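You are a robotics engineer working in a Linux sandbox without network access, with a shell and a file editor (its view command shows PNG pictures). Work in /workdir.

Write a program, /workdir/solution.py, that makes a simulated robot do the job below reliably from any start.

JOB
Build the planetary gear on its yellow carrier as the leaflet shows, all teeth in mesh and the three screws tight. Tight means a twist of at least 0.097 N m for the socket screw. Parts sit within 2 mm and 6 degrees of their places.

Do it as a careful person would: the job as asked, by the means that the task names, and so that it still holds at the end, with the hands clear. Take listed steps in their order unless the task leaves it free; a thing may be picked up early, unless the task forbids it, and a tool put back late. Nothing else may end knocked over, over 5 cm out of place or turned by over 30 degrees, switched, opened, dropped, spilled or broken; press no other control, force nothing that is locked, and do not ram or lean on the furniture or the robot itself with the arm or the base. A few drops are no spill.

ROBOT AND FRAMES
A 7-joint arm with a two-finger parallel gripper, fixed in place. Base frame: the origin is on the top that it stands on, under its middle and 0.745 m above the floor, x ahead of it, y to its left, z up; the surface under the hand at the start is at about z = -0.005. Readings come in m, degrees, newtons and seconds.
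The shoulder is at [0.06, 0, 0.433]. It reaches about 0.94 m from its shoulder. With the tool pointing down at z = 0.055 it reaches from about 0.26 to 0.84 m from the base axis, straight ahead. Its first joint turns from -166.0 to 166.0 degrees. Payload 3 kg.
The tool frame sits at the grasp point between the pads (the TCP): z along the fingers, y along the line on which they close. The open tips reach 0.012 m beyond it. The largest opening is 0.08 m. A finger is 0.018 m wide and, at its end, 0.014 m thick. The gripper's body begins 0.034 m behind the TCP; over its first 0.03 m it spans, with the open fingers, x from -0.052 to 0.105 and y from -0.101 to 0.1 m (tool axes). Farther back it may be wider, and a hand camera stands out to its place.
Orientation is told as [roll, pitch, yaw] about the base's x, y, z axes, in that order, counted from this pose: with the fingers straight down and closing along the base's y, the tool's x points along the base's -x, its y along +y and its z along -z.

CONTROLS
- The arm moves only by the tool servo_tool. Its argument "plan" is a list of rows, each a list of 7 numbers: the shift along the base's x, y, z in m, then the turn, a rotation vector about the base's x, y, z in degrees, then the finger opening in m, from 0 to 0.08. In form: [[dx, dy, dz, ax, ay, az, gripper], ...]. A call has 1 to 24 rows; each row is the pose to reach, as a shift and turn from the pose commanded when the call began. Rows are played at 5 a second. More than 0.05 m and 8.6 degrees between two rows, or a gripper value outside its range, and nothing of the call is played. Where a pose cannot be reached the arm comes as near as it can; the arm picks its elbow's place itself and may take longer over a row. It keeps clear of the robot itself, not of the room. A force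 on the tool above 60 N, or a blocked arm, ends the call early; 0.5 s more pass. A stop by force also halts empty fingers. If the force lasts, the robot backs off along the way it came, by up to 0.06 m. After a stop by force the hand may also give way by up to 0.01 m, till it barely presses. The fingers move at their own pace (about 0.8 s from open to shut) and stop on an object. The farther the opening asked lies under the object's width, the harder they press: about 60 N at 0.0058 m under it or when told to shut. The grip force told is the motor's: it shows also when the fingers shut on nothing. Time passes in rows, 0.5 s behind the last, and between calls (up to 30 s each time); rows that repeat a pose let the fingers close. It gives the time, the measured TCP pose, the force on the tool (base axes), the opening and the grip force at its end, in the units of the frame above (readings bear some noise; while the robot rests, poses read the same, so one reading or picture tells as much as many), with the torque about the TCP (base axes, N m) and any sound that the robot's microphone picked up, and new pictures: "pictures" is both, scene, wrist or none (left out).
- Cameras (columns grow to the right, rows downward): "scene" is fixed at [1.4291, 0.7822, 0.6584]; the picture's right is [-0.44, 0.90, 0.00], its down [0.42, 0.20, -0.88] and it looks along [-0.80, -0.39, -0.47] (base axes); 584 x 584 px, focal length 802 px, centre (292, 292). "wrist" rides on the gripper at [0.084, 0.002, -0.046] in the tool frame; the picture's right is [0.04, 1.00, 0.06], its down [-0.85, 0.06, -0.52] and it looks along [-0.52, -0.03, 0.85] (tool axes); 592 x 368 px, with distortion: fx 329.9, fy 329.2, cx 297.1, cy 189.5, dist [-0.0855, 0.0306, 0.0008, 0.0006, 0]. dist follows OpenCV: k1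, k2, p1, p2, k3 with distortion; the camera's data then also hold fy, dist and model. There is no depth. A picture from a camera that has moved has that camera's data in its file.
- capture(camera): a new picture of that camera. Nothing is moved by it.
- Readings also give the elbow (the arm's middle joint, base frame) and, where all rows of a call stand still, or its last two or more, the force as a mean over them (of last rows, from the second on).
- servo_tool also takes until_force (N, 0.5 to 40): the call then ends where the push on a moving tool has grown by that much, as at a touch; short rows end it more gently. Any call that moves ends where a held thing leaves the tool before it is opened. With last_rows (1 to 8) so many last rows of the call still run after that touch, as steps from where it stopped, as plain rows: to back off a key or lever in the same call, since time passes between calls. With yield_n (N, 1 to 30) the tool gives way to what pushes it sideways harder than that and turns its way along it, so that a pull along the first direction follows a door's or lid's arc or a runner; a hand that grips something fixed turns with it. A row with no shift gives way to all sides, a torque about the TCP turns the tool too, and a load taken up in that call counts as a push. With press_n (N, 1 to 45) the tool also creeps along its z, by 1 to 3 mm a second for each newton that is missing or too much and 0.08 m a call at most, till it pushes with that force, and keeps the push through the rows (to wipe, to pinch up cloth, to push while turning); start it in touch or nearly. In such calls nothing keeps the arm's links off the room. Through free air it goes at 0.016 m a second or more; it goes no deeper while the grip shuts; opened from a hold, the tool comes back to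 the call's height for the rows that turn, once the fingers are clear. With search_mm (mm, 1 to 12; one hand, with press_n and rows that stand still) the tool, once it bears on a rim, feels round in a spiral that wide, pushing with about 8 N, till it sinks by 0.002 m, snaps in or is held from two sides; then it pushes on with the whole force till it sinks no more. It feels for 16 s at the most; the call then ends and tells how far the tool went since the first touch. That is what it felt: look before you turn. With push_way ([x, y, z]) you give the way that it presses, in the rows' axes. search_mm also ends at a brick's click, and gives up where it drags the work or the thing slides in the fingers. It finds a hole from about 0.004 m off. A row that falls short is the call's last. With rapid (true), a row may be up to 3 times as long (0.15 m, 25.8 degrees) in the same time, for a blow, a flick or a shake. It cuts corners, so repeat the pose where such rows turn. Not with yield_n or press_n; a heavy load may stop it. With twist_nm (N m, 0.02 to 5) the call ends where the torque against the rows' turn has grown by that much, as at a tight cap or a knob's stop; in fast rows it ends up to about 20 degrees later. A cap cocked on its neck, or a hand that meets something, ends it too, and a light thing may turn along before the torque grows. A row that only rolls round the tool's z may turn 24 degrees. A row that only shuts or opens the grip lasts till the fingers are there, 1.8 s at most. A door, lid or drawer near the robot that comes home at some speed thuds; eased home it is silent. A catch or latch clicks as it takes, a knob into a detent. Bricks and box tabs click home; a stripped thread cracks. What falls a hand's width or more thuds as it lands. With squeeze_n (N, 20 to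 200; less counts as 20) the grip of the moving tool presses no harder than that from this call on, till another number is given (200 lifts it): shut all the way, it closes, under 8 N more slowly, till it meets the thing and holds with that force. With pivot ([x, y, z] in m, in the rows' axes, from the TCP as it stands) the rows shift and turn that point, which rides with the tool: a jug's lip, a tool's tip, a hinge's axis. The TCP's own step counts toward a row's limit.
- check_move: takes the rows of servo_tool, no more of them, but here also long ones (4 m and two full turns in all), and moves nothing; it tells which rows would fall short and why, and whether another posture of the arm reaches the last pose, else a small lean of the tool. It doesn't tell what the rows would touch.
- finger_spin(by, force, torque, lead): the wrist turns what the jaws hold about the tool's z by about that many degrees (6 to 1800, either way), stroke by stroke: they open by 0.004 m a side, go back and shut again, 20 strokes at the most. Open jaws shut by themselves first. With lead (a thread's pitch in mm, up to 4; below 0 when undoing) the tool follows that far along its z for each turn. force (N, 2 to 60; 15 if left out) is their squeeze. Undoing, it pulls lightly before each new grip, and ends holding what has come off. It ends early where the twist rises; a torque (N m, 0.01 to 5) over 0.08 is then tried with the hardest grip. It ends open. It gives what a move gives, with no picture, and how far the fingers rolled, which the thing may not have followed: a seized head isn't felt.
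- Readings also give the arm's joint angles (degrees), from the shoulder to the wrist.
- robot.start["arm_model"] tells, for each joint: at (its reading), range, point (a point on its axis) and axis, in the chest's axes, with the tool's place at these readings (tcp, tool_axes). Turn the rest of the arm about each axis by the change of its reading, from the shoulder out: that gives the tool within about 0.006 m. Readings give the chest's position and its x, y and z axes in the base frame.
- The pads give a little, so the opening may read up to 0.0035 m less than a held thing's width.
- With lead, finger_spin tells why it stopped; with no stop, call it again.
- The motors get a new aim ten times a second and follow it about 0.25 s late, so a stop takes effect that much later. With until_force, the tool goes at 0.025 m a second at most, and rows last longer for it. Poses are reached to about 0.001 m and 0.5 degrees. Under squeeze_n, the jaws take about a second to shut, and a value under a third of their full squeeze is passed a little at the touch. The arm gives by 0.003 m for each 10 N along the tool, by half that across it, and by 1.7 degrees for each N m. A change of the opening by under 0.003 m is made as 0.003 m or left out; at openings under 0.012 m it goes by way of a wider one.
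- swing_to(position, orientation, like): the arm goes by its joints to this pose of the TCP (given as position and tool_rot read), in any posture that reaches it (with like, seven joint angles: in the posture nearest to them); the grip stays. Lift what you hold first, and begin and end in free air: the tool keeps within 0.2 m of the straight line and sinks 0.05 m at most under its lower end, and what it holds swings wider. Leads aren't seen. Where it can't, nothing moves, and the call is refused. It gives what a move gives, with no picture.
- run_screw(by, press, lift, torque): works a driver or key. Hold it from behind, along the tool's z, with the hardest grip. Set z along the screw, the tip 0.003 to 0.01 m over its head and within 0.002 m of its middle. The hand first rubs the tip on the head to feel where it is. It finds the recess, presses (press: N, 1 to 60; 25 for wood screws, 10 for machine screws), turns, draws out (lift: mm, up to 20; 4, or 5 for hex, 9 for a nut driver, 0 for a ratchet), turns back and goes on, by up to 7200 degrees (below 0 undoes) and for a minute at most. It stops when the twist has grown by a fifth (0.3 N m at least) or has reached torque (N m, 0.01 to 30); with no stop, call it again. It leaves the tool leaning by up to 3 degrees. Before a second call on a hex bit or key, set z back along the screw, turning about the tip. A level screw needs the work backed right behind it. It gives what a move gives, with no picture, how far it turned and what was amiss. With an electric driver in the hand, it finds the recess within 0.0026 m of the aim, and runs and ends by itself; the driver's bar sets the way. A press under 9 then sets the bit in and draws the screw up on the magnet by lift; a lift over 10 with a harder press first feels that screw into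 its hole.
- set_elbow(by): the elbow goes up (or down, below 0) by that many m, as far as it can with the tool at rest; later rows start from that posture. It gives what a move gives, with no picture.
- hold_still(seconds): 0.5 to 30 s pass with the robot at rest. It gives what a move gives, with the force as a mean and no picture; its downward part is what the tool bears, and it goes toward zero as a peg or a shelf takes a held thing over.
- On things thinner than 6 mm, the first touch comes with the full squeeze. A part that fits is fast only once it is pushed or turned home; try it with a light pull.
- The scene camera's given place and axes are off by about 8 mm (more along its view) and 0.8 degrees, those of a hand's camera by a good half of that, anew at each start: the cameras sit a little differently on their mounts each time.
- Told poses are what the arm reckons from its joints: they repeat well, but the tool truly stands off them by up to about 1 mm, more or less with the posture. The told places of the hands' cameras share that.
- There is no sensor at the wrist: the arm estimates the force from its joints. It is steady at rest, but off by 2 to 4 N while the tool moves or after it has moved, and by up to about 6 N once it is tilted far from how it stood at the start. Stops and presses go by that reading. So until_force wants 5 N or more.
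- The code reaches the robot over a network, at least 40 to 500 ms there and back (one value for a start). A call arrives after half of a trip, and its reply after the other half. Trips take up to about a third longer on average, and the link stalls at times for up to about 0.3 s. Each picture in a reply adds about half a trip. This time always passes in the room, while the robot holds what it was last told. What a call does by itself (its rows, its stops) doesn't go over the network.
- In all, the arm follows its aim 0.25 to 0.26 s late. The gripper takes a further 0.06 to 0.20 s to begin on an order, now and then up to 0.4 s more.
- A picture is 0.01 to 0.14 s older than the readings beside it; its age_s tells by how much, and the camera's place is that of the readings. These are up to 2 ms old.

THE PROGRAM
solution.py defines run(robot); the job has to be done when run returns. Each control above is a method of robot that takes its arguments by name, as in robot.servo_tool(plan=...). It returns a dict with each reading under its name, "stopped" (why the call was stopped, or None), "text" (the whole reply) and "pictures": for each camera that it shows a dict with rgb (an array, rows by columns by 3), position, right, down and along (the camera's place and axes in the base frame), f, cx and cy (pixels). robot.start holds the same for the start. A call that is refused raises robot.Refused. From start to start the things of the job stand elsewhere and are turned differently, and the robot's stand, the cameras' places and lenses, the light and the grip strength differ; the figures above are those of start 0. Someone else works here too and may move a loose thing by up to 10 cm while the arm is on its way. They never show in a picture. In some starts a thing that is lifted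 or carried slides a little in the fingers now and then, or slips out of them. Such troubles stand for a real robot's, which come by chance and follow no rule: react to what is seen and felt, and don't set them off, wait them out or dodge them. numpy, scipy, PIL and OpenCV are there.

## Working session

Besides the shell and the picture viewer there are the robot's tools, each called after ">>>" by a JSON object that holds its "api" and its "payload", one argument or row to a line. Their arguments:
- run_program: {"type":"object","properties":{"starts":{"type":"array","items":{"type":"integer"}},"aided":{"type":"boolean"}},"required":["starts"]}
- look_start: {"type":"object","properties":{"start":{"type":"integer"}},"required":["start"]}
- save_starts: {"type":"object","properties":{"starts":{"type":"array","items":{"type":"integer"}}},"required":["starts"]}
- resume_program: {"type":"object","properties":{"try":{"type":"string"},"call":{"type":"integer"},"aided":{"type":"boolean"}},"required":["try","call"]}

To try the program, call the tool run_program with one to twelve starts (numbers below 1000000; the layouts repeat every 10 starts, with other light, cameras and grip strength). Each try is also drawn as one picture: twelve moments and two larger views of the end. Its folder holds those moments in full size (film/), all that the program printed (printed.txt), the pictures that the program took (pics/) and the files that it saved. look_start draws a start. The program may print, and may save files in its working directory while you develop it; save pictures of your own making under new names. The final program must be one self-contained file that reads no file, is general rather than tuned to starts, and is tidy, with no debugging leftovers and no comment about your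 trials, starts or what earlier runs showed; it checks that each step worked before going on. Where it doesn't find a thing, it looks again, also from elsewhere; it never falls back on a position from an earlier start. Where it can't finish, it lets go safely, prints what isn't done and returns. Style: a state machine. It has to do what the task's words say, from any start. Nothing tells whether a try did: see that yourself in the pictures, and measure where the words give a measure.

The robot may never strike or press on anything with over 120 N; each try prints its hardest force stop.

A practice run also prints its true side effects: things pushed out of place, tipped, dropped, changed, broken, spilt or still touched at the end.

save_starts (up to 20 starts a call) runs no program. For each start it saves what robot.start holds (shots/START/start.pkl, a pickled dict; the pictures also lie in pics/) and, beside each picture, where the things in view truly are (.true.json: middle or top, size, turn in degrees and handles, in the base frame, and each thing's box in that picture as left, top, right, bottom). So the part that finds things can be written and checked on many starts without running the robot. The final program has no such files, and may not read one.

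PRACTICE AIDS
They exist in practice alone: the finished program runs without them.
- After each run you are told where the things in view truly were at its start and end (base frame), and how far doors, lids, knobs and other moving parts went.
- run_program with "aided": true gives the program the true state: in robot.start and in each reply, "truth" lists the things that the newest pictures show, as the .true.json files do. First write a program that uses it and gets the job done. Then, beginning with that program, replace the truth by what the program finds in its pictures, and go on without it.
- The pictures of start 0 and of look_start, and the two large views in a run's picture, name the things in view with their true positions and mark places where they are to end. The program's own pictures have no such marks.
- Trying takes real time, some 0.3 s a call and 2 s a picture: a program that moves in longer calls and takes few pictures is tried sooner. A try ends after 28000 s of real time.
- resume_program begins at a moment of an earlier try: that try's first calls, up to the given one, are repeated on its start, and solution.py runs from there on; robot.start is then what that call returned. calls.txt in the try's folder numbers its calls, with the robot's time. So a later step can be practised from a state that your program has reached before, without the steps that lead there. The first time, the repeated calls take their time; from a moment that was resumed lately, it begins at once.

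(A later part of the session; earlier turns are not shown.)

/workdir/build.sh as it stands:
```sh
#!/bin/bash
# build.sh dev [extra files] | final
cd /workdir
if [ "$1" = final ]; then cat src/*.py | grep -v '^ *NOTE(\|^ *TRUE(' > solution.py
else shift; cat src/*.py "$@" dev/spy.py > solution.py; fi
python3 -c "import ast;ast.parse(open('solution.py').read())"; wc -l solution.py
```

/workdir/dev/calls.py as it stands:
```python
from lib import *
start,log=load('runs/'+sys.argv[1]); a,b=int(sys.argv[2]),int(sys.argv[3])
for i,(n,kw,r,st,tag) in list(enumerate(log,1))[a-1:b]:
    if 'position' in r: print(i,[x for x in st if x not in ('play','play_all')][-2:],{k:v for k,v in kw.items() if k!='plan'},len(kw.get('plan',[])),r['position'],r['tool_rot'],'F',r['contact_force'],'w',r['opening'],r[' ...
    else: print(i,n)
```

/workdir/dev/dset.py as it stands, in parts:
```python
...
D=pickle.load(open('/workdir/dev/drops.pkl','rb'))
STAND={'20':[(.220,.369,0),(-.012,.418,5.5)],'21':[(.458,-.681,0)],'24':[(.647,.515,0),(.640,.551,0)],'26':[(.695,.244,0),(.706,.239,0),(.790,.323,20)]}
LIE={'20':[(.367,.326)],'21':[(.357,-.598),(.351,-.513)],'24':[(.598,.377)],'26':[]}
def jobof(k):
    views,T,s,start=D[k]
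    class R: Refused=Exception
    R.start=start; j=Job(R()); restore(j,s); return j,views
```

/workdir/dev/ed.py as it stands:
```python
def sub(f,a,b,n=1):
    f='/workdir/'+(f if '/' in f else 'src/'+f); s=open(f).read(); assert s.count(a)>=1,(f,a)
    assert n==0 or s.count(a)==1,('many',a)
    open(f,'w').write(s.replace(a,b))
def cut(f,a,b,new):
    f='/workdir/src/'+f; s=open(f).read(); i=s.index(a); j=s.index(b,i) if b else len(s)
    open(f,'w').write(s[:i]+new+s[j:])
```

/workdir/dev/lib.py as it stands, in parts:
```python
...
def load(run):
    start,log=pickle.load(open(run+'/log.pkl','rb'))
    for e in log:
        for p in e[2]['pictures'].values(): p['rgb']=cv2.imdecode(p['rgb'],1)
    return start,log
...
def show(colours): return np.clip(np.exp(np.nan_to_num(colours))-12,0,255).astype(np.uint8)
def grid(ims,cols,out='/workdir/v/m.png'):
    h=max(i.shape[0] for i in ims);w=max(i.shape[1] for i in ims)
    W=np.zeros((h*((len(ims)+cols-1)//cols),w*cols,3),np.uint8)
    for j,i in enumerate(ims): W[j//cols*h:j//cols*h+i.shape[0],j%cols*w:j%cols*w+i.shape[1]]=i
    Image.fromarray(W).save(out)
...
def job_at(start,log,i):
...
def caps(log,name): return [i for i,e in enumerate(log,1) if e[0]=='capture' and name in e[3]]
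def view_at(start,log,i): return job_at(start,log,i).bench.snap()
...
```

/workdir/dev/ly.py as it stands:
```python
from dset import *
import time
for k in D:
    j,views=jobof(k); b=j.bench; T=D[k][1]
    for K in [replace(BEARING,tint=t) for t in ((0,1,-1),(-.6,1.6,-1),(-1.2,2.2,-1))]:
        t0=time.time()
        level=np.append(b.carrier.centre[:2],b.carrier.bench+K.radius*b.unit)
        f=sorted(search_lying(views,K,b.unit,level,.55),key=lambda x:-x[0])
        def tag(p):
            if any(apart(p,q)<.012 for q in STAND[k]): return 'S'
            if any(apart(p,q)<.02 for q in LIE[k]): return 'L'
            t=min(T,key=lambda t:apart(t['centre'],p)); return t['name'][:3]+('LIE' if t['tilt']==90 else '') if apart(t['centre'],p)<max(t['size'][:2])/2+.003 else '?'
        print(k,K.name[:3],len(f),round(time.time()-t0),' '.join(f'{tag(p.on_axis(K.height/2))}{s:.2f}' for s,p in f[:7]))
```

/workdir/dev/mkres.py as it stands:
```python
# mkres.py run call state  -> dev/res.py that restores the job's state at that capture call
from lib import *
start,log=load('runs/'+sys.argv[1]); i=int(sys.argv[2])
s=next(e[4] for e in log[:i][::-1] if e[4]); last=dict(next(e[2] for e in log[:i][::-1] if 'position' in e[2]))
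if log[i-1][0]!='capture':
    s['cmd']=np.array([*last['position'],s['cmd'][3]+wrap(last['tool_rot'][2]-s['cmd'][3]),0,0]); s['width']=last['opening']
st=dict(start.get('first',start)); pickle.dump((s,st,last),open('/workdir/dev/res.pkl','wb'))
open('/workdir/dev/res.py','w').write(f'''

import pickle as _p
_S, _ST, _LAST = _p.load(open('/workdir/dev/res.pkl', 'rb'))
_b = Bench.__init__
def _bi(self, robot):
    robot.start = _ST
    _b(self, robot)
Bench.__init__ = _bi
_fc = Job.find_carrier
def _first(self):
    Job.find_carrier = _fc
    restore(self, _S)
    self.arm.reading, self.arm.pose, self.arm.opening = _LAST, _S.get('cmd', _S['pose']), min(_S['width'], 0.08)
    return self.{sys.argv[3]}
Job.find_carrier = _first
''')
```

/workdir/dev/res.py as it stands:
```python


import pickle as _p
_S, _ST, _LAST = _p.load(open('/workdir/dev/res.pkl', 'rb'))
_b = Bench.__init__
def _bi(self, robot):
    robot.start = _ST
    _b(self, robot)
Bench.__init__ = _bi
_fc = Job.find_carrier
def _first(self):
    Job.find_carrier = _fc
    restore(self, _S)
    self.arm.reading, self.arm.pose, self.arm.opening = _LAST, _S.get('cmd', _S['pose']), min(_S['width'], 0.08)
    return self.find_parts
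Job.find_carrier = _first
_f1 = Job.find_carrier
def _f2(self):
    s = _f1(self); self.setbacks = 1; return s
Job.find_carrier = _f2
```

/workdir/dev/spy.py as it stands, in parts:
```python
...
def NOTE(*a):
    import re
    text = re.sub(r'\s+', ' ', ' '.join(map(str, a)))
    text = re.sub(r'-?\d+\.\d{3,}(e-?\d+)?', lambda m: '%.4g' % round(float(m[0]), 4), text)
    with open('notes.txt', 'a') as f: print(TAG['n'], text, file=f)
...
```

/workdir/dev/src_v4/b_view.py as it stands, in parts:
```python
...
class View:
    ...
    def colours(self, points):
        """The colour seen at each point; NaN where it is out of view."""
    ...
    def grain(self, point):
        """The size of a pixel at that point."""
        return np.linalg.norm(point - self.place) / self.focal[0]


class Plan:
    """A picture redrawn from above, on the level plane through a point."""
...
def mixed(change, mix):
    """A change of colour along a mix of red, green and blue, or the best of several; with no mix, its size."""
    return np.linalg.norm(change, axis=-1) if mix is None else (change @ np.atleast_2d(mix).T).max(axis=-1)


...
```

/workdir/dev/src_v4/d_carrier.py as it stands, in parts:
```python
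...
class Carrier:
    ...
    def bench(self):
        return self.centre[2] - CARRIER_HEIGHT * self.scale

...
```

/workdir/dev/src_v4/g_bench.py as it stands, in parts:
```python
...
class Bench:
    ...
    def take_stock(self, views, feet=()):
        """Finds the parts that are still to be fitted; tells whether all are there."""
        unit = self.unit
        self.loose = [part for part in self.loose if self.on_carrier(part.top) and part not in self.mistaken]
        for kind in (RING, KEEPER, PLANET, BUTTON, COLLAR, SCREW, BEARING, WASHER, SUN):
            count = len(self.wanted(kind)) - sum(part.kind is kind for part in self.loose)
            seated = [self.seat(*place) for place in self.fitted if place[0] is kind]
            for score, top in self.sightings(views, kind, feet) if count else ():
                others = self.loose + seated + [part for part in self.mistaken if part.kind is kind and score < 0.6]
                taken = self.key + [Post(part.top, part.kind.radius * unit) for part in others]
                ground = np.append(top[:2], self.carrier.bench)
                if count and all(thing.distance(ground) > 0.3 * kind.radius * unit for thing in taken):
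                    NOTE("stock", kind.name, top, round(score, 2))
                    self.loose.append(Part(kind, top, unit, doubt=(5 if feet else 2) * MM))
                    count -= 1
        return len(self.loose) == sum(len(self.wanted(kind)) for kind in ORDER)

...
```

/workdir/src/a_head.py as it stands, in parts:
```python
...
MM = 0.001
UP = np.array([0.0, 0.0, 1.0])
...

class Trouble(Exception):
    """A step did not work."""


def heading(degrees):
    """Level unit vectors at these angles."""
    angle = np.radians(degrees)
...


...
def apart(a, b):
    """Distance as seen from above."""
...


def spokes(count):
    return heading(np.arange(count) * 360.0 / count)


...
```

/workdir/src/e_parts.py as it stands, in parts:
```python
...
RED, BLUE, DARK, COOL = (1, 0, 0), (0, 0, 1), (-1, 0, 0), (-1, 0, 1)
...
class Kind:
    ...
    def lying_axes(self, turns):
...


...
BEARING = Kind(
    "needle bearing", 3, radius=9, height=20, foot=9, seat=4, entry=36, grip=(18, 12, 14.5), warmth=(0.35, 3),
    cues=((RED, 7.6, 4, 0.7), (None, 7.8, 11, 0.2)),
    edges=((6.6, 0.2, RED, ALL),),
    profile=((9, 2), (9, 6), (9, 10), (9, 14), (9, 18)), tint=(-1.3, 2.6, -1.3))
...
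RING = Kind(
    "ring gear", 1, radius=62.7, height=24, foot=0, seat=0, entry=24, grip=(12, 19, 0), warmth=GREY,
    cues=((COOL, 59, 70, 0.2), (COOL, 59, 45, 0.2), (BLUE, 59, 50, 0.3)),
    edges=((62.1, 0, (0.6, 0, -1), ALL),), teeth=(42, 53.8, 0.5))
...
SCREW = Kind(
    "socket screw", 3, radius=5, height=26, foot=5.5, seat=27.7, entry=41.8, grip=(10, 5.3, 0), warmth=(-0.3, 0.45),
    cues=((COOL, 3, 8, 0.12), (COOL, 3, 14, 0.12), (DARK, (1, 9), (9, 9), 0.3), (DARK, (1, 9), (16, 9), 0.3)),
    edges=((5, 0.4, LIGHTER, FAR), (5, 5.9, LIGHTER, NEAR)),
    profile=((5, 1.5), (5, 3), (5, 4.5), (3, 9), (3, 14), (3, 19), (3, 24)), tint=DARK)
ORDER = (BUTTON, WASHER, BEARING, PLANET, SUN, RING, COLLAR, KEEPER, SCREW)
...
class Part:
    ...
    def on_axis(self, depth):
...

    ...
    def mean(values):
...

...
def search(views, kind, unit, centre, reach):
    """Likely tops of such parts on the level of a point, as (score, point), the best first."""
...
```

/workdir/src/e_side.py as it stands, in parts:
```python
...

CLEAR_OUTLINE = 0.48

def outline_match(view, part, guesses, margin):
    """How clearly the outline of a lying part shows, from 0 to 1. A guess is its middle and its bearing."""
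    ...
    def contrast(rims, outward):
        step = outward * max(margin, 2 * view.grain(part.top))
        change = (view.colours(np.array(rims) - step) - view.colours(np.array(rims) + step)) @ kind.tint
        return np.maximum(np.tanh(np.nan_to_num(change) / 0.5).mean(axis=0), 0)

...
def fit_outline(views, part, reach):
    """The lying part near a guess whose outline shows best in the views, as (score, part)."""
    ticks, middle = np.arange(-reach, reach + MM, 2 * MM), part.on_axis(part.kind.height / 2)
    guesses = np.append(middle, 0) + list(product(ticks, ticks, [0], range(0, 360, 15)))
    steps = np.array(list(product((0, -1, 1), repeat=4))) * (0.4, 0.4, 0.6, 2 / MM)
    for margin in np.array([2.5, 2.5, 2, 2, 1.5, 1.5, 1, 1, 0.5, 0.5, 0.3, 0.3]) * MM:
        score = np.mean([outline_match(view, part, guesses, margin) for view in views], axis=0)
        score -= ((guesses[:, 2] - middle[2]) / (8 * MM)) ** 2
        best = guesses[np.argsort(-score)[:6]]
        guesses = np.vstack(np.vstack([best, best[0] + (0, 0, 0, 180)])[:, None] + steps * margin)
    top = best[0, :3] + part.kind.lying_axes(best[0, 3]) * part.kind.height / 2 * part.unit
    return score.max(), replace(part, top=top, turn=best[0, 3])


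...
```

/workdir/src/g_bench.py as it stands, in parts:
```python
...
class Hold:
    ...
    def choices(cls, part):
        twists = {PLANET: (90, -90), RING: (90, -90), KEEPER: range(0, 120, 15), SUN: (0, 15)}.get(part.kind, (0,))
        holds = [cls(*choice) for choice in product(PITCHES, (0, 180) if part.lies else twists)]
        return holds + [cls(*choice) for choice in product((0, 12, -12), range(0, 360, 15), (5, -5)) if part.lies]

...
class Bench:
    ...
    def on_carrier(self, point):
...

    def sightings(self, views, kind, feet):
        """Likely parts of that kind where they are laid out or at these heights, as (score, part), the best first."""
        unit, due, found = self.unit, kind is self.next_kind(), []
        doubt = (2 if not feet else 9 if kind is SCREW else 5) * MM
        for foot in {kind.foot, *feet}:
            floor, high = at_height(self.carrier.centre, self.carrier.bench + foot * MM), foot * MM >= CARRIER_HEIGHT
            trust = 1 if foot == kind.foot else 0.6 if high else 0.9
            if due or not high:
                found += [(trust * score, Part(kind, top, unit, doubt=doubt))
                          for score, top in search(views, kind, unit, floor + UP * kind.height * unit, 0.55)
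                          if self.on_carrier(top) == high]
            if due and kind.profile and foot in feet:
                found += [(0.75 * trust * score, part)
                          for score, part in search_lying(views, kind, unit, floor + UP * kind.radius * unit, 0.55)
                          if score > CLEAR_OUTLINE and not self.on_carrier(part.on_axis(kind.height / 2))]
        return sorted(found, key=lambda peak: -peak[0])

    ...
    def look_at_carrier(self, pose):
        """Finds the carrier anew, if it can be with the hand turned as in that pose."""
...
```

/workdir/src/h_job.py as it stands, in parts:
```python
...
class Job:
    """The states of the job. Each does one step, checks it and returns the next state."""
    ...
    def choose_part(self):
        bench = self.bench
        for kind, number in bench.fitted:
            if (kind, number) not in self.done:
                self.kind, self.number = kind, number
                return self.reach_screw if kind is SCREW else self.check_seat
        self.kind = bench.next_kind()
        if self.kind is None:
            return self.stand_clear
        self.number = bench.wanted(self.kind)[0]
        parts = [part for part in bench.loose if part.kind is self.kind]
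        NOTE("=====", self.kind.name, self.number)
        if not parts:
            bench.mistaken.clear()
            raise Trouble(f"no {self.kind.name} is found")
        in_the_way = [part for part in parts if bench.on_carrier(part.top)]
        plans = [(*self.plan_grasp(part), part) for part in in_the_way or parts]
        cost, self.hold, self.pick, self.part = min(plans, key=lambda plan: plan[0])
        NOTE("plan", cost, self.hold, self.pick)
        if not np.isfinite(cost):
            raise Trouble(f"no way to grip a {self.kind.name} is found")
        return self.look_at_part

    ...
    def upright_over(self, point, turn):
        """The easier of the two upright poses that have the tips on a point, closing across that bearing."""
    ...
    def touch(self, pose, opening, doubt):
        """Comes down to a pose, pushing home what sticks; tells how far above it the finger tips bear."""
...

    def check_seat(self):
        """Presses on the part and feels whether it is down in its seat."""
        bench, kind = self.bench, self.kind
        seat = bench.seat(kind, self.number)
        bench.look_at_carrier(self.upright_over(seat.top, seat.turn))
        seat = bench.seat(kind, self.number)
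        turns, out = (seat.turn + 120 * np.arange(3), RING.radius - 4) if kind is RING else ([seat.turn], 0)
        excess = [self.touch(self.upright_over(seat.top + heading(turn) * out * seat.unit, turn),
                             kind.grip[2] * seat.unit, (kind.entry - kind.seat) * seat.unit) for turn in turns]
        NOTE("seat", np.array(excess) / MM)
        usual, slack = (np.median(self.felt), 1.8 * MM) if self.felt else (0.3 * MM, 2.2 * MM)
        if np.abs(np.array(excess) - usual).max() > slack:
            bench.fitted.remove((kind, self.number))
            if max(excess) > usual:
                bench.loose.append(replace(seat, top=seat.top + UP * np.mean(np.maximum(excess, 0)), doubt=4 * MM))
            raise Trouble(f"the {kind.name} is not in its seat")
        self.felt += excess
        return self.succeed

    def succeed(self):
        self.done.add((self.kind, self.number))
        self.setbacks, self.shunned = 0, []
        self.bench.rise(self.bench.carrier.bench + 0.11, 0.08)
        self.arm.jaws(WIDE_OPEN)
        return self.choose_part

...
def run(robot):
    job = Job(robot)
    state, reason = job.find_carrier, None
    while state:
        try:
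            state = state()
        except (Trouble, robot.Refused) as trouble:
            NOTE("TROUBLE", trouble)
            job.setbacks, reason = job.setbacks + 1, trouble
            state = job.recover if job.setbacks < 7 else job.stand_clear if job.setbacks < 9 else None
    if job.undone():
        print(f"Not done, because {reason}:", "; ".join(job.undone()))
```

```bash
cd /workdir && cat > dev/x.py <<'EOF'
from lib import *
n=0
for d in sorted(glob.glob('runs/0[012]*')):
    try: start,log=pickle.load(open(d+'/log.pkl','rb'))
    except Exception: continue
    if not any('truth' in e[2] for e in log[:20]): continue
    seen={}
    for e in log:
        for t in e[2].get('truth',[]):
            if t['name'] in('socket screw','key block','ring gear'): seen.setdefault((t['name'],round(t['centre'][2],2)),(t['size'],t['centre'][2]))
    if any(k[0]=='socket screw' for k in seen):
        print(d,[(k[0],*v) for k,v in seen.items() if v[1]<.07]); n+=1
        if n>2: break
EOF
python3 dev/x.py
```

```text
runs/011_start0 [('ring gear', [0.132, 0.132, 0.025], 0.029), ('socket screw', [0.01, 0.01, 0.023], 0.055), ('socket screw', [0.01, 0.01, 0.023], 0.015)]
runs/012_start0 [('ring gear', [0.132, 0.132, 0.025], 0.029), ('socket screw', [0.01, 0.01, 0.023], 0.055), ('socket screw', [0.01, 0.01, 0.023], 0.015)]
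runs/013_start0 [('ring gear', [0.132, 0.132, 0.025], 0.029), ('socket screw', [0.01, 0.01, 0.023], 0.055), ('socket screw', [0.01, 0.01, 0.023], 0.015)]
```

```bash
cd /workdir && cat > dev/x.py <<'EOF'
from ed import *
sub('e_parts.py','height=26, foot=5.5, seat=27.7','height=22, foot=9.5, seat=31.7')
sub('e_parts.py','(3, 9), (3, 14), (3, 19), (3, 24))','(3, 8.5), (3, 12), (3, 16), (3, 20.5))')
sub('g_bench.py','''        doubt = (2 if not feet else 9 if kind is SCREW else 5) * MM
''','')
sub('g_bench.py','doubt=doubt','doubt=(5 if feet else 2) * MM')
sub('e_side.py','np.mean([outline_match(view, part, guesses, margin) for view in views], axis=0)','np.cbrt(np.mean([outline_match(view, part, guesses, margin) ** 3 for view in views], axis=0))')
EOF
python3 dev/x.py; sed -i 's/for K in \[replace.*/for K in (SCREW,BEARING):/' dev/ly.py; python3 dev/ly.py; cat > dev/x.py <<'EOF'
from dset import *
for k in D:
    j,views=jobof(k); b=j.bench; T=D[k][1]
    def tag(p):
        if any(apart(p,q)<.006 for q in STAND[k]): return 'T'
        if any(apart(p,q)<.02 for q in LIE[k]): return 'L'
        t=min(T,key=lambda t:apart(t['centre'],p)); return t['name'][:3]+('LIE' if t['tilt']==90 else '') if apart(t['centre'],p)<max(t['size'][:2])/2+.003 else '?'
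    for K in (SCREW,BEARING):
        f=[(s,p) for s,p in search(views,K,b.unit,np.append(b.carrier.centre[:2],b.carrier.bench+K.height*b.unit),0.55) if not b.on_carrier(p)]
        print('  ',k,' '.join([f'{tag(p)}{s:.2f}' for s,p in f if tag(p)!='spa'][:6]))
start,log=load('runs/052_start81'); p=np.array([0.316,-0.501,0.0])
for i in caps(log,'find_parts')[:7]+caps(log,'look_at_part'):
    v=view_at(start,log,i)
    if np.isfinite(v.colours(p+spokes(4)*.015)).all():
        j=job_at(start,log,i); u=j.bench.unit
        g=Part(SCREW,p+SCREW.lying_axes(237.)*11*u,u,237,lies=True)
        s,f=fit_outline([v],g,.006); print(i,round(v.grain(p)*1000,2),round(s,2),f.on_axis(11),f.turn)
EOF
python3 dev/x.py
```

```text
20 soc 40 5 L0.85 sun0.65 kee0.59 pla0.57 ?0.56 pla0.55 pla0.55
20 nee 23 3 neeLIE0.61 ?0.48 ?0.45 ?0.41 ?0.39 ?0.38 ?0.38
21 soc 37 4 L0.87 L0.68 ?0.68 ?0.64 ?0.60 rin0.55 pla0.52
21 nee 23 3 nee0.57 nee0.48 nee0.47 ?0.28 ?0.27 ?0.27 ?0.25
24 soc 40 5 L0.83 spa0.59 pla0.58 spa0.57 rin0.55 spa0.54 pla0.54
24 nee 39 4 nee0.84 nee0.58 nee0.54 ?0.48 ?0.46 ?0.45 ?0.44
26 soc 39 4 sun0.65 S0.63 ?0.61 pla0.59 rin0.59 spa0.58 spa0.57
26 nee 36 3 neeLIE0.81 ?0.59 ?0.50 ?0.49 ?0.49 ?0.48 ?0.48
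   20 T0.90 T0.82 L0.33 pla0.27 sun0.26 pla0.24
   20 nee0.97 nee0.55 T0.53 thr0.37 thr0.30 thr0.29
   21 T0.58 ?0.26 L0.24 ?0.24 pla0.23 ?0.21
   21 nee0.94 nee0.65 nee0.62 pla0.34 ?0.22 ?0.21
   24 T0.93 T0.88 L0.21 pla0.21
   24 nee0.95 nee0.70 nee0.67 pla0.28 T0.26 pla0.25
   26 T0.79 T0.68 T0.68 ?0.23 pla0.20
   26 nee0.74 nee0.74 T0.37 ?0.34 pla0.26 ?0.24
3 1.49 0.82 [ 0.3147 -0.5024 -0.0002] 67.6
9 1.88 0.49 [ 0.3102 -0.4943  0.0002] 184.0
20 1.58 0.87 [ 0.313  -0.5007  0.    ] 244.0
23 0.94 0.94 [ 0.315 -0.501  0.   ] 235.0
26 0.49 0.88 [ 0.3156 -0.5008  0.    ] 235.0
29 0.55 0.54 [ 0.3156 -0.5017  0.    ] 72.0
60 0.49 0.88 [ 0.3158 -0.5006  0.    ] 235.0
63 0.55 0.47 [ 0.3163 -0.5023 -0.0001] 221.0
120 0.49 0.9 [ 0.3149 -0.5012  0.0002] 235.0
123 0.55 0.56 [ 0.3159 -0.5017 -0.0006] 236.0
153 0.5 0.61 [ 0.3157 -0.5013 -0.0001] 69.0
156 0.55 0.4 [ 0.3184 -0.5032 -0.0003] 242.6
```

```bash
cd /workdir && cat > dev/x.py <<'EOF'
from ed import *
sub('e_side.py','CLEAR_OUTLINE = 0.48','CLEAR_OUTLINE = 0.53')
sub('g_bench.py','(0.75 * trust * score, part)','(trust * score ** 2, part)')
sub('g_bench.py','range(0, 360, 15), (5, -5))','range(0, 360, 10), (6.5, -6.5))')
EOF
python3 dev/x.py; ./build.sh dev dev/res.py
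```

```text
2003 solution.py
```

>>> {"api": "resume_program", "payload": {
  "try": "040_start81",
  "call": 1032
}}

```text
start 81: the program ran to its end; ended at 2184 s after 169 calls; force stops 0; side effects: none; picture: runs/053_start81/film.png
truly, at the start (base frame, m): thrust washer middle [0.051, -0.421, 0.017], turned 143.0 degrees; thrust washer middle [0.092, -0.377, 0.017], turned 112.0 degrees; thrust washer middle [0.134, -0.335, 0.017], turned -43.0 degrees; needle bearing middle [0.015, -0.362, 0.016], turned -164.0 degrees; needle bearing middle [0.036, -0.321, 0.016], turned 141.0 degrees; needle bearing middle [0.075, -0.297, 0.016], turned 110.0 degrees; planet gear middle [-0.025, -0.342, 0.016], turned -81.0 degrees; planet gear middle [0.003, -0.29, 0.016], turned 54.0 degrees; planet gear middle [0.052, -0.25, 0.016], turned -155.0 degrees; spacer collar middle [-0.085, -0.289, 0.019], turned -44.0 degrees; spacer collar middle [-0.043, -0.246, 0.019], turned -169.0 degrees; spacer collar middle [-0.001, -0.203, 0.019], turned -44.0 degrees; thrust button middle [0.242, -0.279, 0.0], turned -68.0 degrees; sun gear middle [0.153, -0.153, 0.028], turned 4.0 degrees; ring gear middle [0.378, -0.633, 0.008], turned -56.0 degrees; keeper plate middle [0.435, -0.439, 0.007], turned -46.0 degrees
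truly, at the end (base frame, m): planet gear middle [0.282, -0.418, 0.031], turned -102.0 degrees; planet gear middle [0.224, -0.431, 0.031], turned 65.0 degrees; planet gear middle [0.264, -0.476, 0.031], turned -151.0 degrees; spacer collar middle [0.283, -0.418, 0.046], turned -43.0 degrees; spacer collar middle [0.224, -0.431, 0.046], turned 179.0 degrees; spacer collar middle [0.264, -0.475, 0.046], turned -44.0 degrees; sun gear middle [0.257, -0.442, 0.053], turned 14.0 degrees; ring gear middle [0.256, -0.442, 0.029], turned 29.0 degrees; keeper plate middle [0.263, -0.436, 0.062], turned -48.0 degrees; socket screw middle [0.224, -0.43, 0.054], turned 140.0 degrees; socket screw middle [0.316, -0.501, 0.0], turned 175.0 degrees; socket screw middle [0.283, -0.418, 0.054], turned 58.0 degrees; hex key middle [0.539, -0.608, 0.06], turned -30.0 degrees; key block middle [0.508, -0.661, 0.022], turned -30.0 degrees; leaflet middle [0.54, -0.265, 0.137], turned -48.0 degrees; planet carrier middle [0.257, -0.441, 0.025], turned -48.0 degrees
Not done, because no way to grip a socket screw is found: 1 x socket screw not tight
```

```bash
cd /workdir && grep -v "key\|would fall\|elbow\|row 1'" runs/053_start81/notes.txt | cut -c1-170 | head -50
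```

```text
19 stock socket screw [ 0.5447 -0.6428 0.0025] 0.53 104.0
22 stock socket screw [ 0.3066 -0.5096 0.0022] 0.45 228.0
22 ===== socket screw 2
22 plan 8.056 Hold(pitch=-12, twist=260, pinch=-6.5) [ 0.3196 -0.5083 0.0104 128. -12. 0. ]
28 lying socket screw [ 0.3198 -0.492 0.0023] moved [13.18 17.56 0.12 ] 76.6 0.43
28 TROUBLE the socket screw is not where it was
35 carrier 0.13 0 (array([-0.2908, -0.4819, -0.0924]), -0.1593)
53 stock socket screw [ 0.5448 -0.6426 0.0025] 0.53 104.0
56 stock socket screw [ 0.5446 -0.6429 0.0025] 0.41 105.0
56 ===== socket screw 2
56 plan inf None None
56 TROUBLE no way to grip a socket screw is found
62 carrier 0.13 0 (array([-0.1202, -0.1791, -0.1196]), -0.027)
81 stock socket screw [ 0.5447 -0.6425 0.0025] 0.53 104.0
84 stock socket screw [ 0.5447 -0.6426 0.0025] 0.41 104.0
84 ===== socket screw 2
84 plan inf None None
84 TROUBLE no way to grip a socket screw is found
90 carrier 0.13 0 (array([-0.0773, 0.277 , -0.1143]), 0.0192)
109 stock socket screw [ 0.5444 -0.6415 0.0025] 0.53 104.0
112 stock socket screw [ 0.5445 -0.6417 0.0025] 0.41 103.4
112 ===== socket screw 2
112 plan inf None None
112 TROUBLE no way to grip a socket screw is found
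118 carrier 0.13 0 (array([-0.0348, -0.3038, 0.0138]), 0.0144)
136 stock socket screw [ 0.5449 -0.6431 0.0025] 0.53 103.0
139 stock socket screw [ 0.5438 -0.6358 0.0115] 0.4 102.4
139 ===== socket screw 2
139 plan inf None None
139 TROUBLE no way to grip a socket screw is found
145 carrier 0.13 0 (array([-0.0983, 0.1024, 0.1689]), 0.0159)
163 stock socket screw [ 0.5452 -0.6421 0.0025] 0.53 103.0
166 stock socket screw [ 0.545 -0.6424 0.0025] 0.41 104.0
166 ===== socket screw 2
166 plan inf None None
166 TROUBLE no way to grip a socket screw is found
169 cpu 127 261
```

```bash
cd /workdir && cat > dev/x.py <<'EOF'
from lib import *
start,log=load('runs/053_start81'); ims=[]; c=[]
for p,I in (([0.316,-0.501,0.0],[22,25,28]),([.547,-.653,.001],caps(log,'find_parts')[7:14])):
  p=np.array(p)
  for i in I:
    v=view_at(start,log,i)
    if np.isfinite(v.colours(p+spokes(4)*.015)).all():
        ims.append(show(Plan(v,p,0.03,0.0003).colours+.5)); print(i,v.colours(p),v.colours(p+[.008,-.006,0]))
grid(ims,6)
EOF
python3 dev/x.py
```

```text
25 [3.4115 3.3553 3.3943] [4.2854 4.0381 3.9935]
28 [3.1026 3.0161 3.0359] [4.117  3.8469 3.7911]
38 [5.2092 5.0187 4.843 ] [4.654  4.4331 4.4194]
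41 [3.6894 3.5725 3.4793] [4.6072 4.3774 4.3342]
56 [5.0381 4.8479 4.6901] [4.6043 4.3857 4.3817]
```

View /workdir/v/m.png

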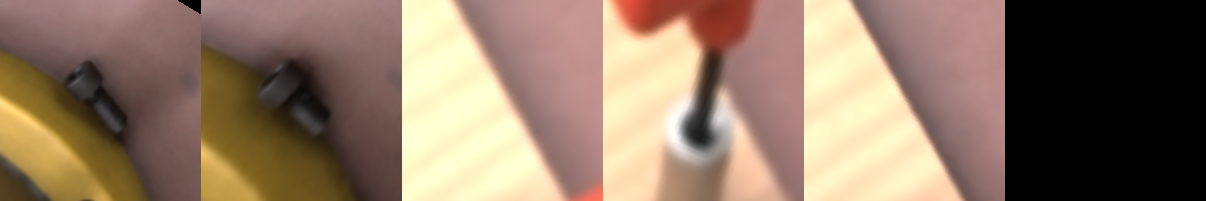

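```bash
cd /workdir && cat > dev/x.py <<'EOF'
from ed import *
sub('e_parts.py','tint=DARK','tint=(DARK, (-2, 0, 1.7))')
sub('e_side.py','(view.colours(np.array(rims) - step) - view.colours(np.array(rims) + step)) @ kind.tint','mixed(view.colours(np.array(rims) - step) - view.colours(np.array(rims) + step), kind.tint)')
sub('e_side.py','''        score = np.cbrt(np.mean([outline_match(view, part, guesses, margin) ** 3 for view in views], axis=0))
        score -= ((guesses[:, 2] - middle[2]) / (8 * MM)) ** 2
''','''        matches = np.sort([outline_match(view, part, guesses, margin) for view in views], axis=0)
        score = matches[-max(2, len(views) - 1):].mean(axis=0) - ((guesses[:, 2] - middle[2]) / (8 * MM)) ** 2
''')
sub('e_side.py','best in the views, as (score, part)."""','best, as (score, part). One view of several may miss it."""')
sub('h_job.py','''            raise Trouble(f"no way to grip a {self.kind.name} is found")''','''            bench.mistaken += parts
            raise Trouble(f"no way to grip a {self.kind.name} is found")''')
EOF
python3 dev/x.py; sed -i 's/for K in (SCREW,BEARING):/for K in (SCREW,):/' dev/ly.py; python3 dev/ly.py; cat > dev/ly2.py <<'EOF'
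from lib import *
p=np.array([0.316,-0.501,0.0])
for run in ('052','053'):
    start,log=load(f'runs/{run}_start81'); c=caps(log,'look_at_part')
    j=job_at(start,log,c[0]); u=j.bench.unit
    for i,k in zip(c[::2],c[1::2]):
        g=Part(SCREW,p+SCREW.lying_axes(237.)*11*u+[.002,0,.001],u,237,lies=True)
        s,f=fit_outline([view_at(start,log,i),view_at(start,log,k)],g,.007); print(i,round(s,2),f.on_axis(11),f.turn)
    c=caps(log,'find_parts')
    for n in (0,7,14):
        views=[view_at(start,log,i) for i in c[n:n+7]]
        print([(round(s,2),p.on_axis(11).round(3).tolist(),p.lies*round(p.turn)) for s,p in j.bench.sightings(views[:6],SCREW,(0,))[:2]])
EOF
python3 dev/ly2.py
```

```text
20 soc 40 7 L0.90 sun0.74 ?0.70 thr0.70 spa0.69 pla0.68 kee0.68
21 soc 37 7 L0.90 L0.80 ?0.72 nee0.70 kee0.69 pla0.62 pla0.62
24 soc 40 7 L0.86 spa0.71 spa0.67 spa0.66 pla0.64 pla0.64 kee0.61
26 soc 39 6 spa0.72 spa0.71 S0.69 sun0.69 ?0.66 pla0.66 pla0.65
26 0.85 [ 0.3157 -0.5009  0.0009] 235.4
60 0.85 [ 0.3158 -0.5009  0.0008] 235.0
120 0.73 [ 0.315  -0.5014  0.0012] 237.0
153 0.78 [ 0.3159 -0.5008  0.0007] 234.0
[(0.72, [0.314, -0.502, 0.001], 234), (0.33, [0.32, -0.512, 0.017], 0)]
[(0.72, [0.314, -0.502, 0.001], 238), (0.38, [0.32, -0.512, 0.017], 0)]
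[(0.71, [0.314, -0.502, 0.001], 237), (0.35, [0.325, -0.396, 0.001], 286)]
25 0.8 [ 0.3158 -0.5016  0.0007] 233.6
[(0.72, [0.314, -0.502, 0.001], 234), (0.4, [0.3, -0.372, 0.001], 168)]
[(0.73, [0.314, -0.502, 0.001], 236), (0.51, [0.016, -0.113, 0.001], 219)]
[(0.72, [0.314, -0.502, 0.001], 235), (0.36, [0.3, -0.372, 0.001], 168)]
```

```bash
cd /workdir && sed -i 's/tint=(DARK, (-2, 0, 1.7))/tint=((-0.85, 0, 0), (-1.7, 0, 1.4))/' src/e_parts.py; ./build.sh dev dev/res.py
```

```text
2004 solution.py
```

>>> {"api": "resume_program", "payload": {
  "try": "040_start81",
  "call": 1032
}}

```text
start 81: the program ran to its end; ended at 2281 s after 170 calls; force stops 0; side effects: none; picture: runs/054_start81/film.png
truly, at the start (base frame, m): thrust washer middle [0.051, -0.421, 0.017], turned 143.0 degrees; thrust washer middle [0.092, -0.377, 0.017], turned 112.0 degrees; thrust washer middle [0.134, -0.335, 0.017], turned -43.0 degrees; needle bearing middle [0.015, -0.362, 0.016], turned -164.0 degrees; needle bearing middle [0.036, -0.321, 0.016], turned 141.0 degrees; needle bearing middle [0.075, -0.297, 0.016], turned 110.0 degrees; planet gear middle [-0.025, -0.342, 0.016], turned -81.0 degrees; planet gear middle [0.003, -0.29, 0.016], turned 54.0 degrees; planet gear middle [0.052, -0.25, 0.016], turned -155.0 degrees; spacer collar middle [-0.085, -0.289, 0.019], turned -44.0 degrees; spacer collar middle [-0.043, -0.246, 0.019], turned -169.0 degrees; spacer collar middle [-0.001, -0.203, 0.019], turned -44.0 degrees; thrust button middle [0.242, -0.279, 0.0], turned -68.0 degrees; sun gear middle [0.153, -0.153, 0.028], turned 4.0 degrees; ring gear middle [0.378, -0.633, 0.008], turned -56.0 degrees; keeper plate middle [0.435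, -0.439, 0.007], turned -46.0 degrees
truly, at the end (base frame, m): planet gear middle [0.281, -0.415, 0.031], turned -103.0 degrees; planet gear middle [0.222, -0.428, 0.031], turned 65.0 degrees; planet gear middle [0.262, -0.473, 0.031], turned -151.0 degrees; spacer collar middle [0.281, -0.415, 0.046], turned -43.0 degrees; spacer collar middle [0.222, -0.427, 0.046], turned 179.0 degrees; spacer collar middle [0.262, -0.472, 0.046], turned -44.0 degrees; sun gear middle [0.255, -0.439, 0.053], turned 13.0 degrees; ring gear middle [0.255, -0.439, 0.029], turned 29.0 degrees; keeper plate middle [0.262, -0.433, 0.062], turned -49.0 degrees; socket screw middle [0.222, -0.427, 0.054], turned 140.0 degrees; socket screw middle [0.262, -0.472, 0.054], turned 118.0 degrees; socket screw middle [0.281, -0.415, 0.054], turned 58.0 degrees; planet carrier middle [0.255, -0.438, 0.025], turned -49.0 degrees; hex key middle [0.539, -0.608, 0.06], turned -30.0 degrees; gear parts board middle [0.025, -0.312, 0.007], turned -44.0 degrees; leaflet middle [0.54, -0.265, 0.137], turned -48.0 degrees
```

```bash
cd /workdir && grep -v "key\|would fall\|elbow\|row 1'" runs/054_start81/notes.txt | cut -c1-170 | head -50
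```

```text
19 stock socket screw [ 0.3079 -0.5109 0.0022] 0.66 234.4
22 stock socket screw [ 0.3082 -0.5105 0.0022] 0.68 235.0
22 ===== socket screw 2
22 plan 8.163 Hold(pitch=-12, twist=260, pinch=-6.5) [ 0.321 -0.5077 0.0104 135. -12. 0. ]
28 lying socket screw [ 0.3091 -0.5103 0.0017] moved [ 0.8976 0.2398 -0.42 ] 233.6 0.77
28 replan 7.698 Hold(pitch=-12, twist=260, pinch=-6.5) [ 0.322 -0.5077 0.0104 133.6 -12. 0. ]
33 grasped 4.679 [ 0.4288 -0.7588 1.139 0.1794 0.1 -0.0979]
46 TROUBLE the socket screw cannot be gripped as it is needed
52 carrier 0.13 0 (array([-2.051, 1.017, 0.0843]), -0.0492)
70 stock socket screw [ 0.3802 -0.6252 0.0022] 0.62 230.4
73 stock socket screw [ 0.3804 -0.6249 0.0025] 0.68 230.0
73 ===== socket screw 2
73 plan 3.118 Hold(pitch=0, twist=180, pinch=0.0) [ 0.3824 -0.6225 0.0093 50. 0. 0. ]
79 lying socket screw [ 0.3803 -0.6253 0.0017] moved [-0.049 -0.4445 -0.72 ] 231.0 0.72
79 replan 3.364 Hold(pitch=0, twist=180, pinch=0.0) [ 0.3823 -0.6229 0.0089 51. 0. 0. ]
84 grasped 8.871 [ 0.0336 0.3269 0.2445 0.1002 -0.1 0.1 ]
86 fitting 1.578 [ 0.2598 -0.4801 0.0734 -114. 83.48 0. ] 0.004
89 carrier 0.02 0 (array([-0.2274, -0.0491, 0.3787]), -0.0519)
94 inserted True [-0.2796 0.0379 2.721 -0.0127 -0.3771 -0.3071]
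99 carrier 0.02 0 (array([0.048 , 0.0011, 0.1308]), 0.0155)
104 keeper 0.7519
107 proud 6.045
131 proud -0.1546
161 ! tighten stopped in row 5: the torque grew by the amount asked; the commanded p {}
164 tighten ['before', 0.0, 0.0, 0.0, 0.0, 0.0, 0.0, 0.0, 0.0, 'x', 0.0, 'end']
170 cpu 57 252
```

```bash
cd /workdir && cat > dev/sb1.py <<'EOF'
_f1 = Job.find_carrier
def _f2(self):
    s = _f1(self); self.setbacks = 1; return s
Job.find_carrier = _f2
EOF
cat > dev/nt.sh <<'EOF'
python3 /workdir/dev/sm.py $1 | cut -c1-${2:-2500}; grep -h " lying \|measure socket" /workdir/runs/$1*/notes.txt | cut -c1-140
EOF
python3 dev/mkres.py 051_start20 292 find_carrier_again && ./build.sh dev dev/res.py dev/sb1.py
```

```text
2004 solution.py
```

>>> {"api": "resume_program", "payload": {
  "try": "051_start20",
  "call": 292
}}

```text
start 20: the program ran to its end; ended at 1672 s after 587 calls; force stops 0; side effects: none; picture: runs/055_start20/film.png
truly, at the start (base frame, m): thrust washer middle [0.55, 0.44, 0.015], turned 28.0 degrees; thrust washer middle [0.554, 0.387, 0.015], turned -168.0 degrees; thrust washer middle [0.56, 0.333, 0.015], turned 165.0 degrees; needle bearing middle [0.615, 0.455, 0.014], turned 150.0 degrees; needle bearing middle [0.617, 0.409, 0.014], turned 81.0 degrees; needle bearing middle [0.624, 0.326, 0.014], turned -177.0 degrees; planet gear middle [0.661, 0.454, 0.014], turned -62.0 degrees; planet gear middle [0.68, 0.4, 0.014], turned -21.0 degrees; planet gear middle [0.667, 0.338, 0.014], turned 127.0 degrees; spacer collar middle [0.736, 0.46, 0.017], turned -174.0 degrees; spacer collar middle [0.742, 0.406, 0.017], turned -89.0 degrees; spacer collar middle [0.747, 0.353, 0.017], turned 156.0 degrees;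 thrust button middle [0.577, 0.196, -0.001], turned -170.0 degrees; sun gear middle [0.663, 0.203, 0.028], turned 165.0 degrees; ring gear middle [0.216, 0.34, 0.008], turned -161.0 degrees; keeper plate middle [0.226, 0.187, 0.007], turned -178.0 degrees
truly, at the end (base frame, m): thrust washer middle [0.45, 0.223, 0.018], turned 37.0 degrees; thrust washer middle [0.46, 0.285, 0.018], turned 177.0 degrees; thrust washer middle [0.402, 0.263, 0.018], turned -12.0 degrees; needle bearing middle [0.496, 0.335, 0.006], turned -18.0 degrees; needle bearing middle [0.631, 0.24, 0.004], turned -64.0 degrees; needle bearing middle [0.625, 0.327, 0.014], turned -177.0 degrees; planet gear middle [0.654, 0.444, 0.014], turned -63.0 degrees; planet gear middle [0.681, 0.4, 0.014], turned -22.0 degrees; planet gear middle [0.668, 0.339, 0.014], turned 127.0 degrees; spacer collar middle [0.737, 0.46, 0.017], turned -174.0 degrees; spacer collar middle [0.742, 0.407, 0.017], turned -89.0 degrees; spacer collar middle [0.536, 0.265, -0.001], turned 158.0 degrees; thrust button middle [0.437, 0.256, 0.016], turned -125.0 degrees; sun gear middle [0.561, 0.242, 0.028], turned 168.0 degrees; ring gear middle [0.216, 0.34, 0.008], turned -161.0 degrees; keeper plate middle [0.226, 0.187, 0.007], turned -178.0 degrees
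Not done, because the thrust washer is not in its seat: 1 x thrust washer not fitted; 3 x needle bearing not fitted; 3 x planet gear not fitted; 1 x sun gear not fitted; 1 x ring gear not fitted; 3 x spacer collar not fitted; 1 x keeper plate not fitted; 3 x socket screw not tight
```

```bash
cd /workdir; bash dev/nt.sh 055
```

```text
## 055_start20 Not done, because the thrust washer is not in its seat: 1 x thrust washer not fitted; 3 x needle bearing not fitted; 3 x planet gear not fitted; 1 x s
[150]washer2 !!150 no way to grip a thrust washer is found | [198]washer2 z-3.6,a0.4,s0.6 !!210 the thrust washer is not in the fingers | [296]washer2 z6.0,a0.2,s0.4 !!302 the thrust washer is not where it was | [351]washer2 !!351 no way to grip a thrust washer is found | [399]washer2 z-7.8,a0.1,s0.4 !!405 the thrust washer is not where it was | [493]washer2 z-8.9,a0.3,s0.4 p12 !!505 the thrust washer is not in the fingers | [551]washer2 z3.6,a0.9,s0.8 p24 i1.1 sync2.6 seat1.5 !!584 the thrust washer is not in its seat
```

```bash
cd /workdir && grep " seat " runs/055_start20/notes.txt; awk '$1>=551' runs/055_start20/notes.txt | grep -v "stock\|key" | cut -c1-160; python3 dev/calls.py 055_start20 578 585 | cut -c1-220; grep -h " seat " runs/0{38,40}_*/notes.txt | wc -l; python3 - <<'EOF'
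import glob,re,numpy as np
dev=[]
for d in sorted(glob.glob('/workdir/runs/0[234][0178]_*')):
    try: L=[l for l in open(d+'/notes.txt') if ' seat [' in l]
    except: continue
    v=[float(x) for l in L for x in re.findall(r'-?\d+\.?\d*(?:e-?\d+)?',l.split('seat')[1])]
    if len(v)>10: dev+=list(np.array(v)-np.median(v))
dev=np.sort(dev); print(len(dev),dev[:8].round(1),dev[-12:].round(1))
EOF
```

```text
77 seat [-0.5757]
112 seat [-0.3757]
147 seat [-0.3757]
584 seat [1.524]
551 ===== thrust washer 2
551 plan 7.038 Hold(pitch=24, twist=0, pinch=0.0) [ 0.524 0.3216 0.0112 186. 24. 0. ]
557 measure thrust washer [0.5205 0.3211 0.0038] moved [-0.6247 -0.2445 3.618] alike 0.91 support 0.75 0.0 1.0
557 replan 6.314 Hold(pitch=24, twist=0, pinch=0.0) [ 0.5233 0.3214 0.0134 186. 24. 0. ]
563 grasped 28.9 [ 0.1531 0.2326 0.7557 0.141 0.2 -0.0912]
565 fitting 1.907 [ 0.4034 0.2595 0.0329 116.7 24. 0. ] 0.002
568 carrier 0.02 0 (array([-0.2532, 0.3569, 0.1073]), 0.0033)
573 inserted True [ 0.2222 -0.1257 1.082 0.0147 -0.2999 -0.0916]
578 carrier 0.02 0 (array([ 0.3083, -0.1696, 0.0846]), -0.1678)
583 sync [ 0.7633 -0.0989 -2.441 0.0981 0. 0. ]
584 seat [1.524]
584 TROUBLE the thrust washer is not in its seat
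587 cpu 809 350
578 capture
579 ['touch', 'jaws'] {} 3 [0.4659, 0.2567, 0.1391] [0.0, 0.0, 170.6] F [1.4, -1.8, 1.0] w 0.0194 0.1 
580 check_move
581 ['travel', 'go'] {} 4 [0.4018, 0.2622, 0.0809] [0.0, 0.0, 170.6] F [1.9, -0.6, 2.0] w 0.0194 0.1 
582 ['feel', 'probe'] {'until_force': 7} 21 [0.4027, 0.263, 0.0347] [-0.1, 0.1, 170.5] F [1.9, 0.7, 1.9] w 0.0194 0.2 row 21: the f
583 ['touch', 'go'] {} 6 [0.4029, 0.2623, 0.0786] [0.0, 0.0, 170.6] F [2.0, -0.6, -0.7] w 0.0194 0.1 
584 ['touch', 'go'] {} 3 [0.4017, 0.2624, 0.081] [0.0, 0.0, 170.6] F [1.6, -0.1, -0.2] w 0.0194 0.1 
585 check_move
295
646 [-0.8 -0.8 -0.6 -0.6 -0.6 -0.6 -0.6 -0.6] [0.7 0.7 0.8 0.8 1.  1.  1.  1.2 1.2 1.4 1.4 2.8]
```

```bash
cd /workdir && cat > dev/x.py <<'EOF'
from ed import *
cut('h_job.py','    def check_seat','    def succeed','''    def press_on(self, seat):
        """How far above its seat the part is felt to be; the ring is pressed at three places."""
        kind = seat.kind
        turns, out = (seat.turn + 120 * np.arange(3), RING.radius - 4) if kind is RING else ([seat.turn], 0)
        return np.array([self.touch(self.upright_over(seat.top + heading(turn) * out * seat.unit, turn),
                                    kind.grip[2] * seat.unit, (kind.entry - kind.seat) * seat.unit) for turn in turns])

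    def check_seat(self):
        """Feels whether the part is down in its seat. A first press may only settle it."""
        bench, kind = self.bench, self.kind
        seat = bench.seat(kind, self.number)
        bench.look_at_carrier(self.upright_over(seat.top, seat.turn))
        seat = bench.seat(kind, self.number)
        usual, slack = (np.median(self.felt), 1.8 * MM) if self.felt else (0.3 * MM, 2.2 * MM)
        for _ in range(2):
            excess = self.press_on(seat)
            NOTE("seat", excess / MM)
            if np.abs(excess - usual).max() <= slack:
                self.felt += list(excess)
                return self.succeed
        bench.fitted.remove((kind, self.number))
        if excess.max() > usual:
            bench.loose.append(replace(seat, top=seat.top + UP * np.maximum(excess, 0).mean(), doubt=4 * MM))
        raise Trouble(f"the {kind.name} is not in its seat")

''')
sub('h_job.py','job.recover if job.setbacks < 7 else job.stand_clear if job.setbacks < 9 else None','job.recover if job.setbacks < PATIENCE else job.stand_clear if job.setbacks < PATIENCE + 2 else None')
sub('a_head.py','''

class Trouble''','''
PATIENCE = 10  # setbacks in a row before the job is given up


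class Trouble''')
EOF
python3 dev/x.py; python3 dev/mkres.py 055_start20 578 check_seat && ./build.sh dev dev/res.py; sed -n 45,58p src/a_head.py
```

```text
2008 solution.py
LEAFLET_SLOPE = 60.5
KEY_OFFSET, KEY_HEIGHT, KEY_HANDLE = 92, 110, (9, 30, 9)  # mm, from the middle screw
TALLEST_PART = 70 * MM

# Screwing; angles in degrees, twists in N m.
SCREW_HEAD = 6 * MM
SCREW_LEAD = 1 * MM
STROKE = 56
HARD_STROKE = 28
TIGHT = 0.11

PATIENCE = 10  # setbacks in a row before the job is given up
```

>>> {"api": "resume_program", "payload": {
  "try": "055_start20",
  "call": 578
}}

```text
start 20: the program ran to its end; ended at 2081 s after 518 calls; force stops 0; side effects: none; picture: runs/056_start20/film.png
truly, at the start (base frame, m): thrust washer middle [0.55, 0.44, 0.015], turned 28.0 degrees; thrust washer middle [0.554, 0.387, 0.015], turned -168.0 degrees; thrust washer middle [0.56, 0.333, 0.015], turned 165.0 degrees; needle bearing middle [0.615, 0.455, 0.014], turned 150.0 degrees; needle bearing middle [0.617, 0.409, 0.014], turned 81.0 degrees; needle bearing middle [0.624, 0.326, 0.014], turned -177.0 degrees; planet gear middle [0.661, 0.454, 0.014], turned -62.0 degrees; planet gear middle [0.68, 0.4, 0.014], turned -21.0 degrees; planet gear middle [0.667, 0.338, 0.014], turned 127.0 degrees; spacer collar middle [0.736, 0.46, 0.017], turned -174.0 degrees; spacer collar middle [0.742, 0.406, 0.017], turned -89.0 degrees; spacer collar middle [0.747, 0.353, 0.017], turned 156.0 degrees; thrust button middle [0.577, 0.196, -0.001], turned -170.0 degrees; sun gear middle [0.663, 0.203, 0.028], turned 165.0 degrees; ring gear middle [0.216, 0.34, 0.008], turned -161.0 degrees; keeper plate middle [0.226, 0.187, 0.007], turned -178.0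 degrees
truly, at the end (base frame, m): thrust washer middle [0.45, 0.223, 0.018], turned 37.0 degrees; thrust washer middle [0.46, 0.284, 0.018], turned 177.0 degrees; thrust washer middle [0.521, 0.321, 0.002], turned 56.0 degrees; needle bearing middle [0.496, 0.335, 0.006], turned -18.0 degrees; needle bearing middle [0.626, 0.243, 0.005], turned -65.0 degrees; needle bearing middle [0.624, 0.326, 0.014], turned -177.0 degrees; planet gear middle [0.653, 0.443, 0.014], turned -63.0 degrees; planet gear middle [0.68, 0.4, 0.014], turned -21.0 degrees; planet gear middle [0.667, 0.338, 0.014], turned 127.0 degrees; spacer collar middle [0.736, 0.46, 0.017], turned -174.0 degrees; spacer collar middle [0.742, 0.406, 0.017], turned -89.0 degrees; spacer collar middle [0.536, 0.265, -0.001], turned 158.0 degrees; thrust button middle [0.437, 0.256, 0.016], turned -125.0 degrees; sun gear middle [0.561, 0.242, 0.028], turned 168.0 degrees; ring gear middle [0.216, 0.34, 0.008], turned -161.0 degrees; keeper plate middle [0.226, 0.187, 0.007], turned -178.0 degrees
Not done, because no way to grip a thrust washer is found: 1 x thrust washer not fitted; 3 x needle bearing not fitted; 3 x planet gear not fitted; 1 x sun gear not fitted; 1 x ring gear not fitted; 3 x spacer collar not fitted; 1 x keeper plate not fitted; 3 x socket screw not tight
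```

```bash
cd /workdir; bash dev/nt.sh 056
```

```text
## 056_start20 Not done, because no way to grip a thrust washer is found: 1 x thrust washer not fitted; 3 x needle bearing not fitted; 3 x planet gear not fitted; 1 
sync307.0 seat-inf seat-inf !!14 the thrust washer is not in its seat | [62]washer2 !!62 no way to grip a thrust washer is found | [147]washer2 z2.7,a0.0,s0.4 !!153 the thrust washer is not where it was | [198]washer2 z0.1,a0.3,s0.5 !!210 the thrust washer is not in the fingers | [256]washer2 !!256 no way to grip a thrust washer is found | [302]washer2 z-8.0,a0.4,s0.4 p12 !!314 the thrust washer is not in the fingers | [363]washer2 !!363 no way to grip a thrust washer is found | [408]washer2 z0.7,a0.2,s0.6 p-12 !!420 the thrust washer is not in the fingers | [469]washer2 !!469 no way to grip a thrust washer is found | [515]washer2 !!515 no way to grip a thrust washer is found
```

```bash
cd /workdir && cat runs/055_start20/notes.txt runs/056_start20/notes.txt | grep -B0 "stock thrust w\|measure thrust w\|grasped\|=====" | awk '/stock/{s=$0;next} /=====/{print s;next} {print}' | cut -c1-125 | tail -n 31; cat > dev/x.py <<'EOF'
from lib import *
start,log=load('runs/055_start20'); ims=[]
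p=np.array([.521,.321,.003])
for i in [i for i in caps(log,'look_at_part') if i>150]:
    v=view_at(start,log,i)
    if np.isfinite(v.colours(p+spokes(4)*.015)).all():
        ims.append(show(Plan(v,p,0.04,0.0004).colours+.2)); print(i,end=' ')
grid(ims,6)
EOF
python3 dev/x.py
```

```text
--
--
256 stock thrust washer [0.0221 0.2924 0.0091] 0.23 
--
--
--
302 stock thrust washer [0.6236 0.2451 0.0001] 0.18 
--
308 measure thrust washer [ 0.6226 0.2395 -0.0079] moved [-0.9629 -5.68 -8.027 ] alike 0.42 support 0.38 0.0 1.0
--
314 grasped 16.92 [ 0.2985 -0.1067 -0.3372 -0.0208 0. 0.0978]
--
--
--
363 stock thrust washer [0.0486 0.2612 0.0001] 0.19 
--
--
--
408 stock thrust washer [0.6335 0.2401 0.0001] 0.19 
--
414 measure thrust washer [0.6266 0.2404 0.0008] moved [-6.956 0.2283 0.6903] alike 0.24 support 0.62 0.0 1.0
--
420 grasped 19.78 [ 0.4215 -0.3984 0.3628 -0.1 -0.1 0. ]
--
--
--
469 stock thrust washer [0.5198 0.3218 0.0001] 0.7 
--
--
--
515 stock thrust washer [0.5199 0.3217 0.0001] 0.66 
554 557 
```

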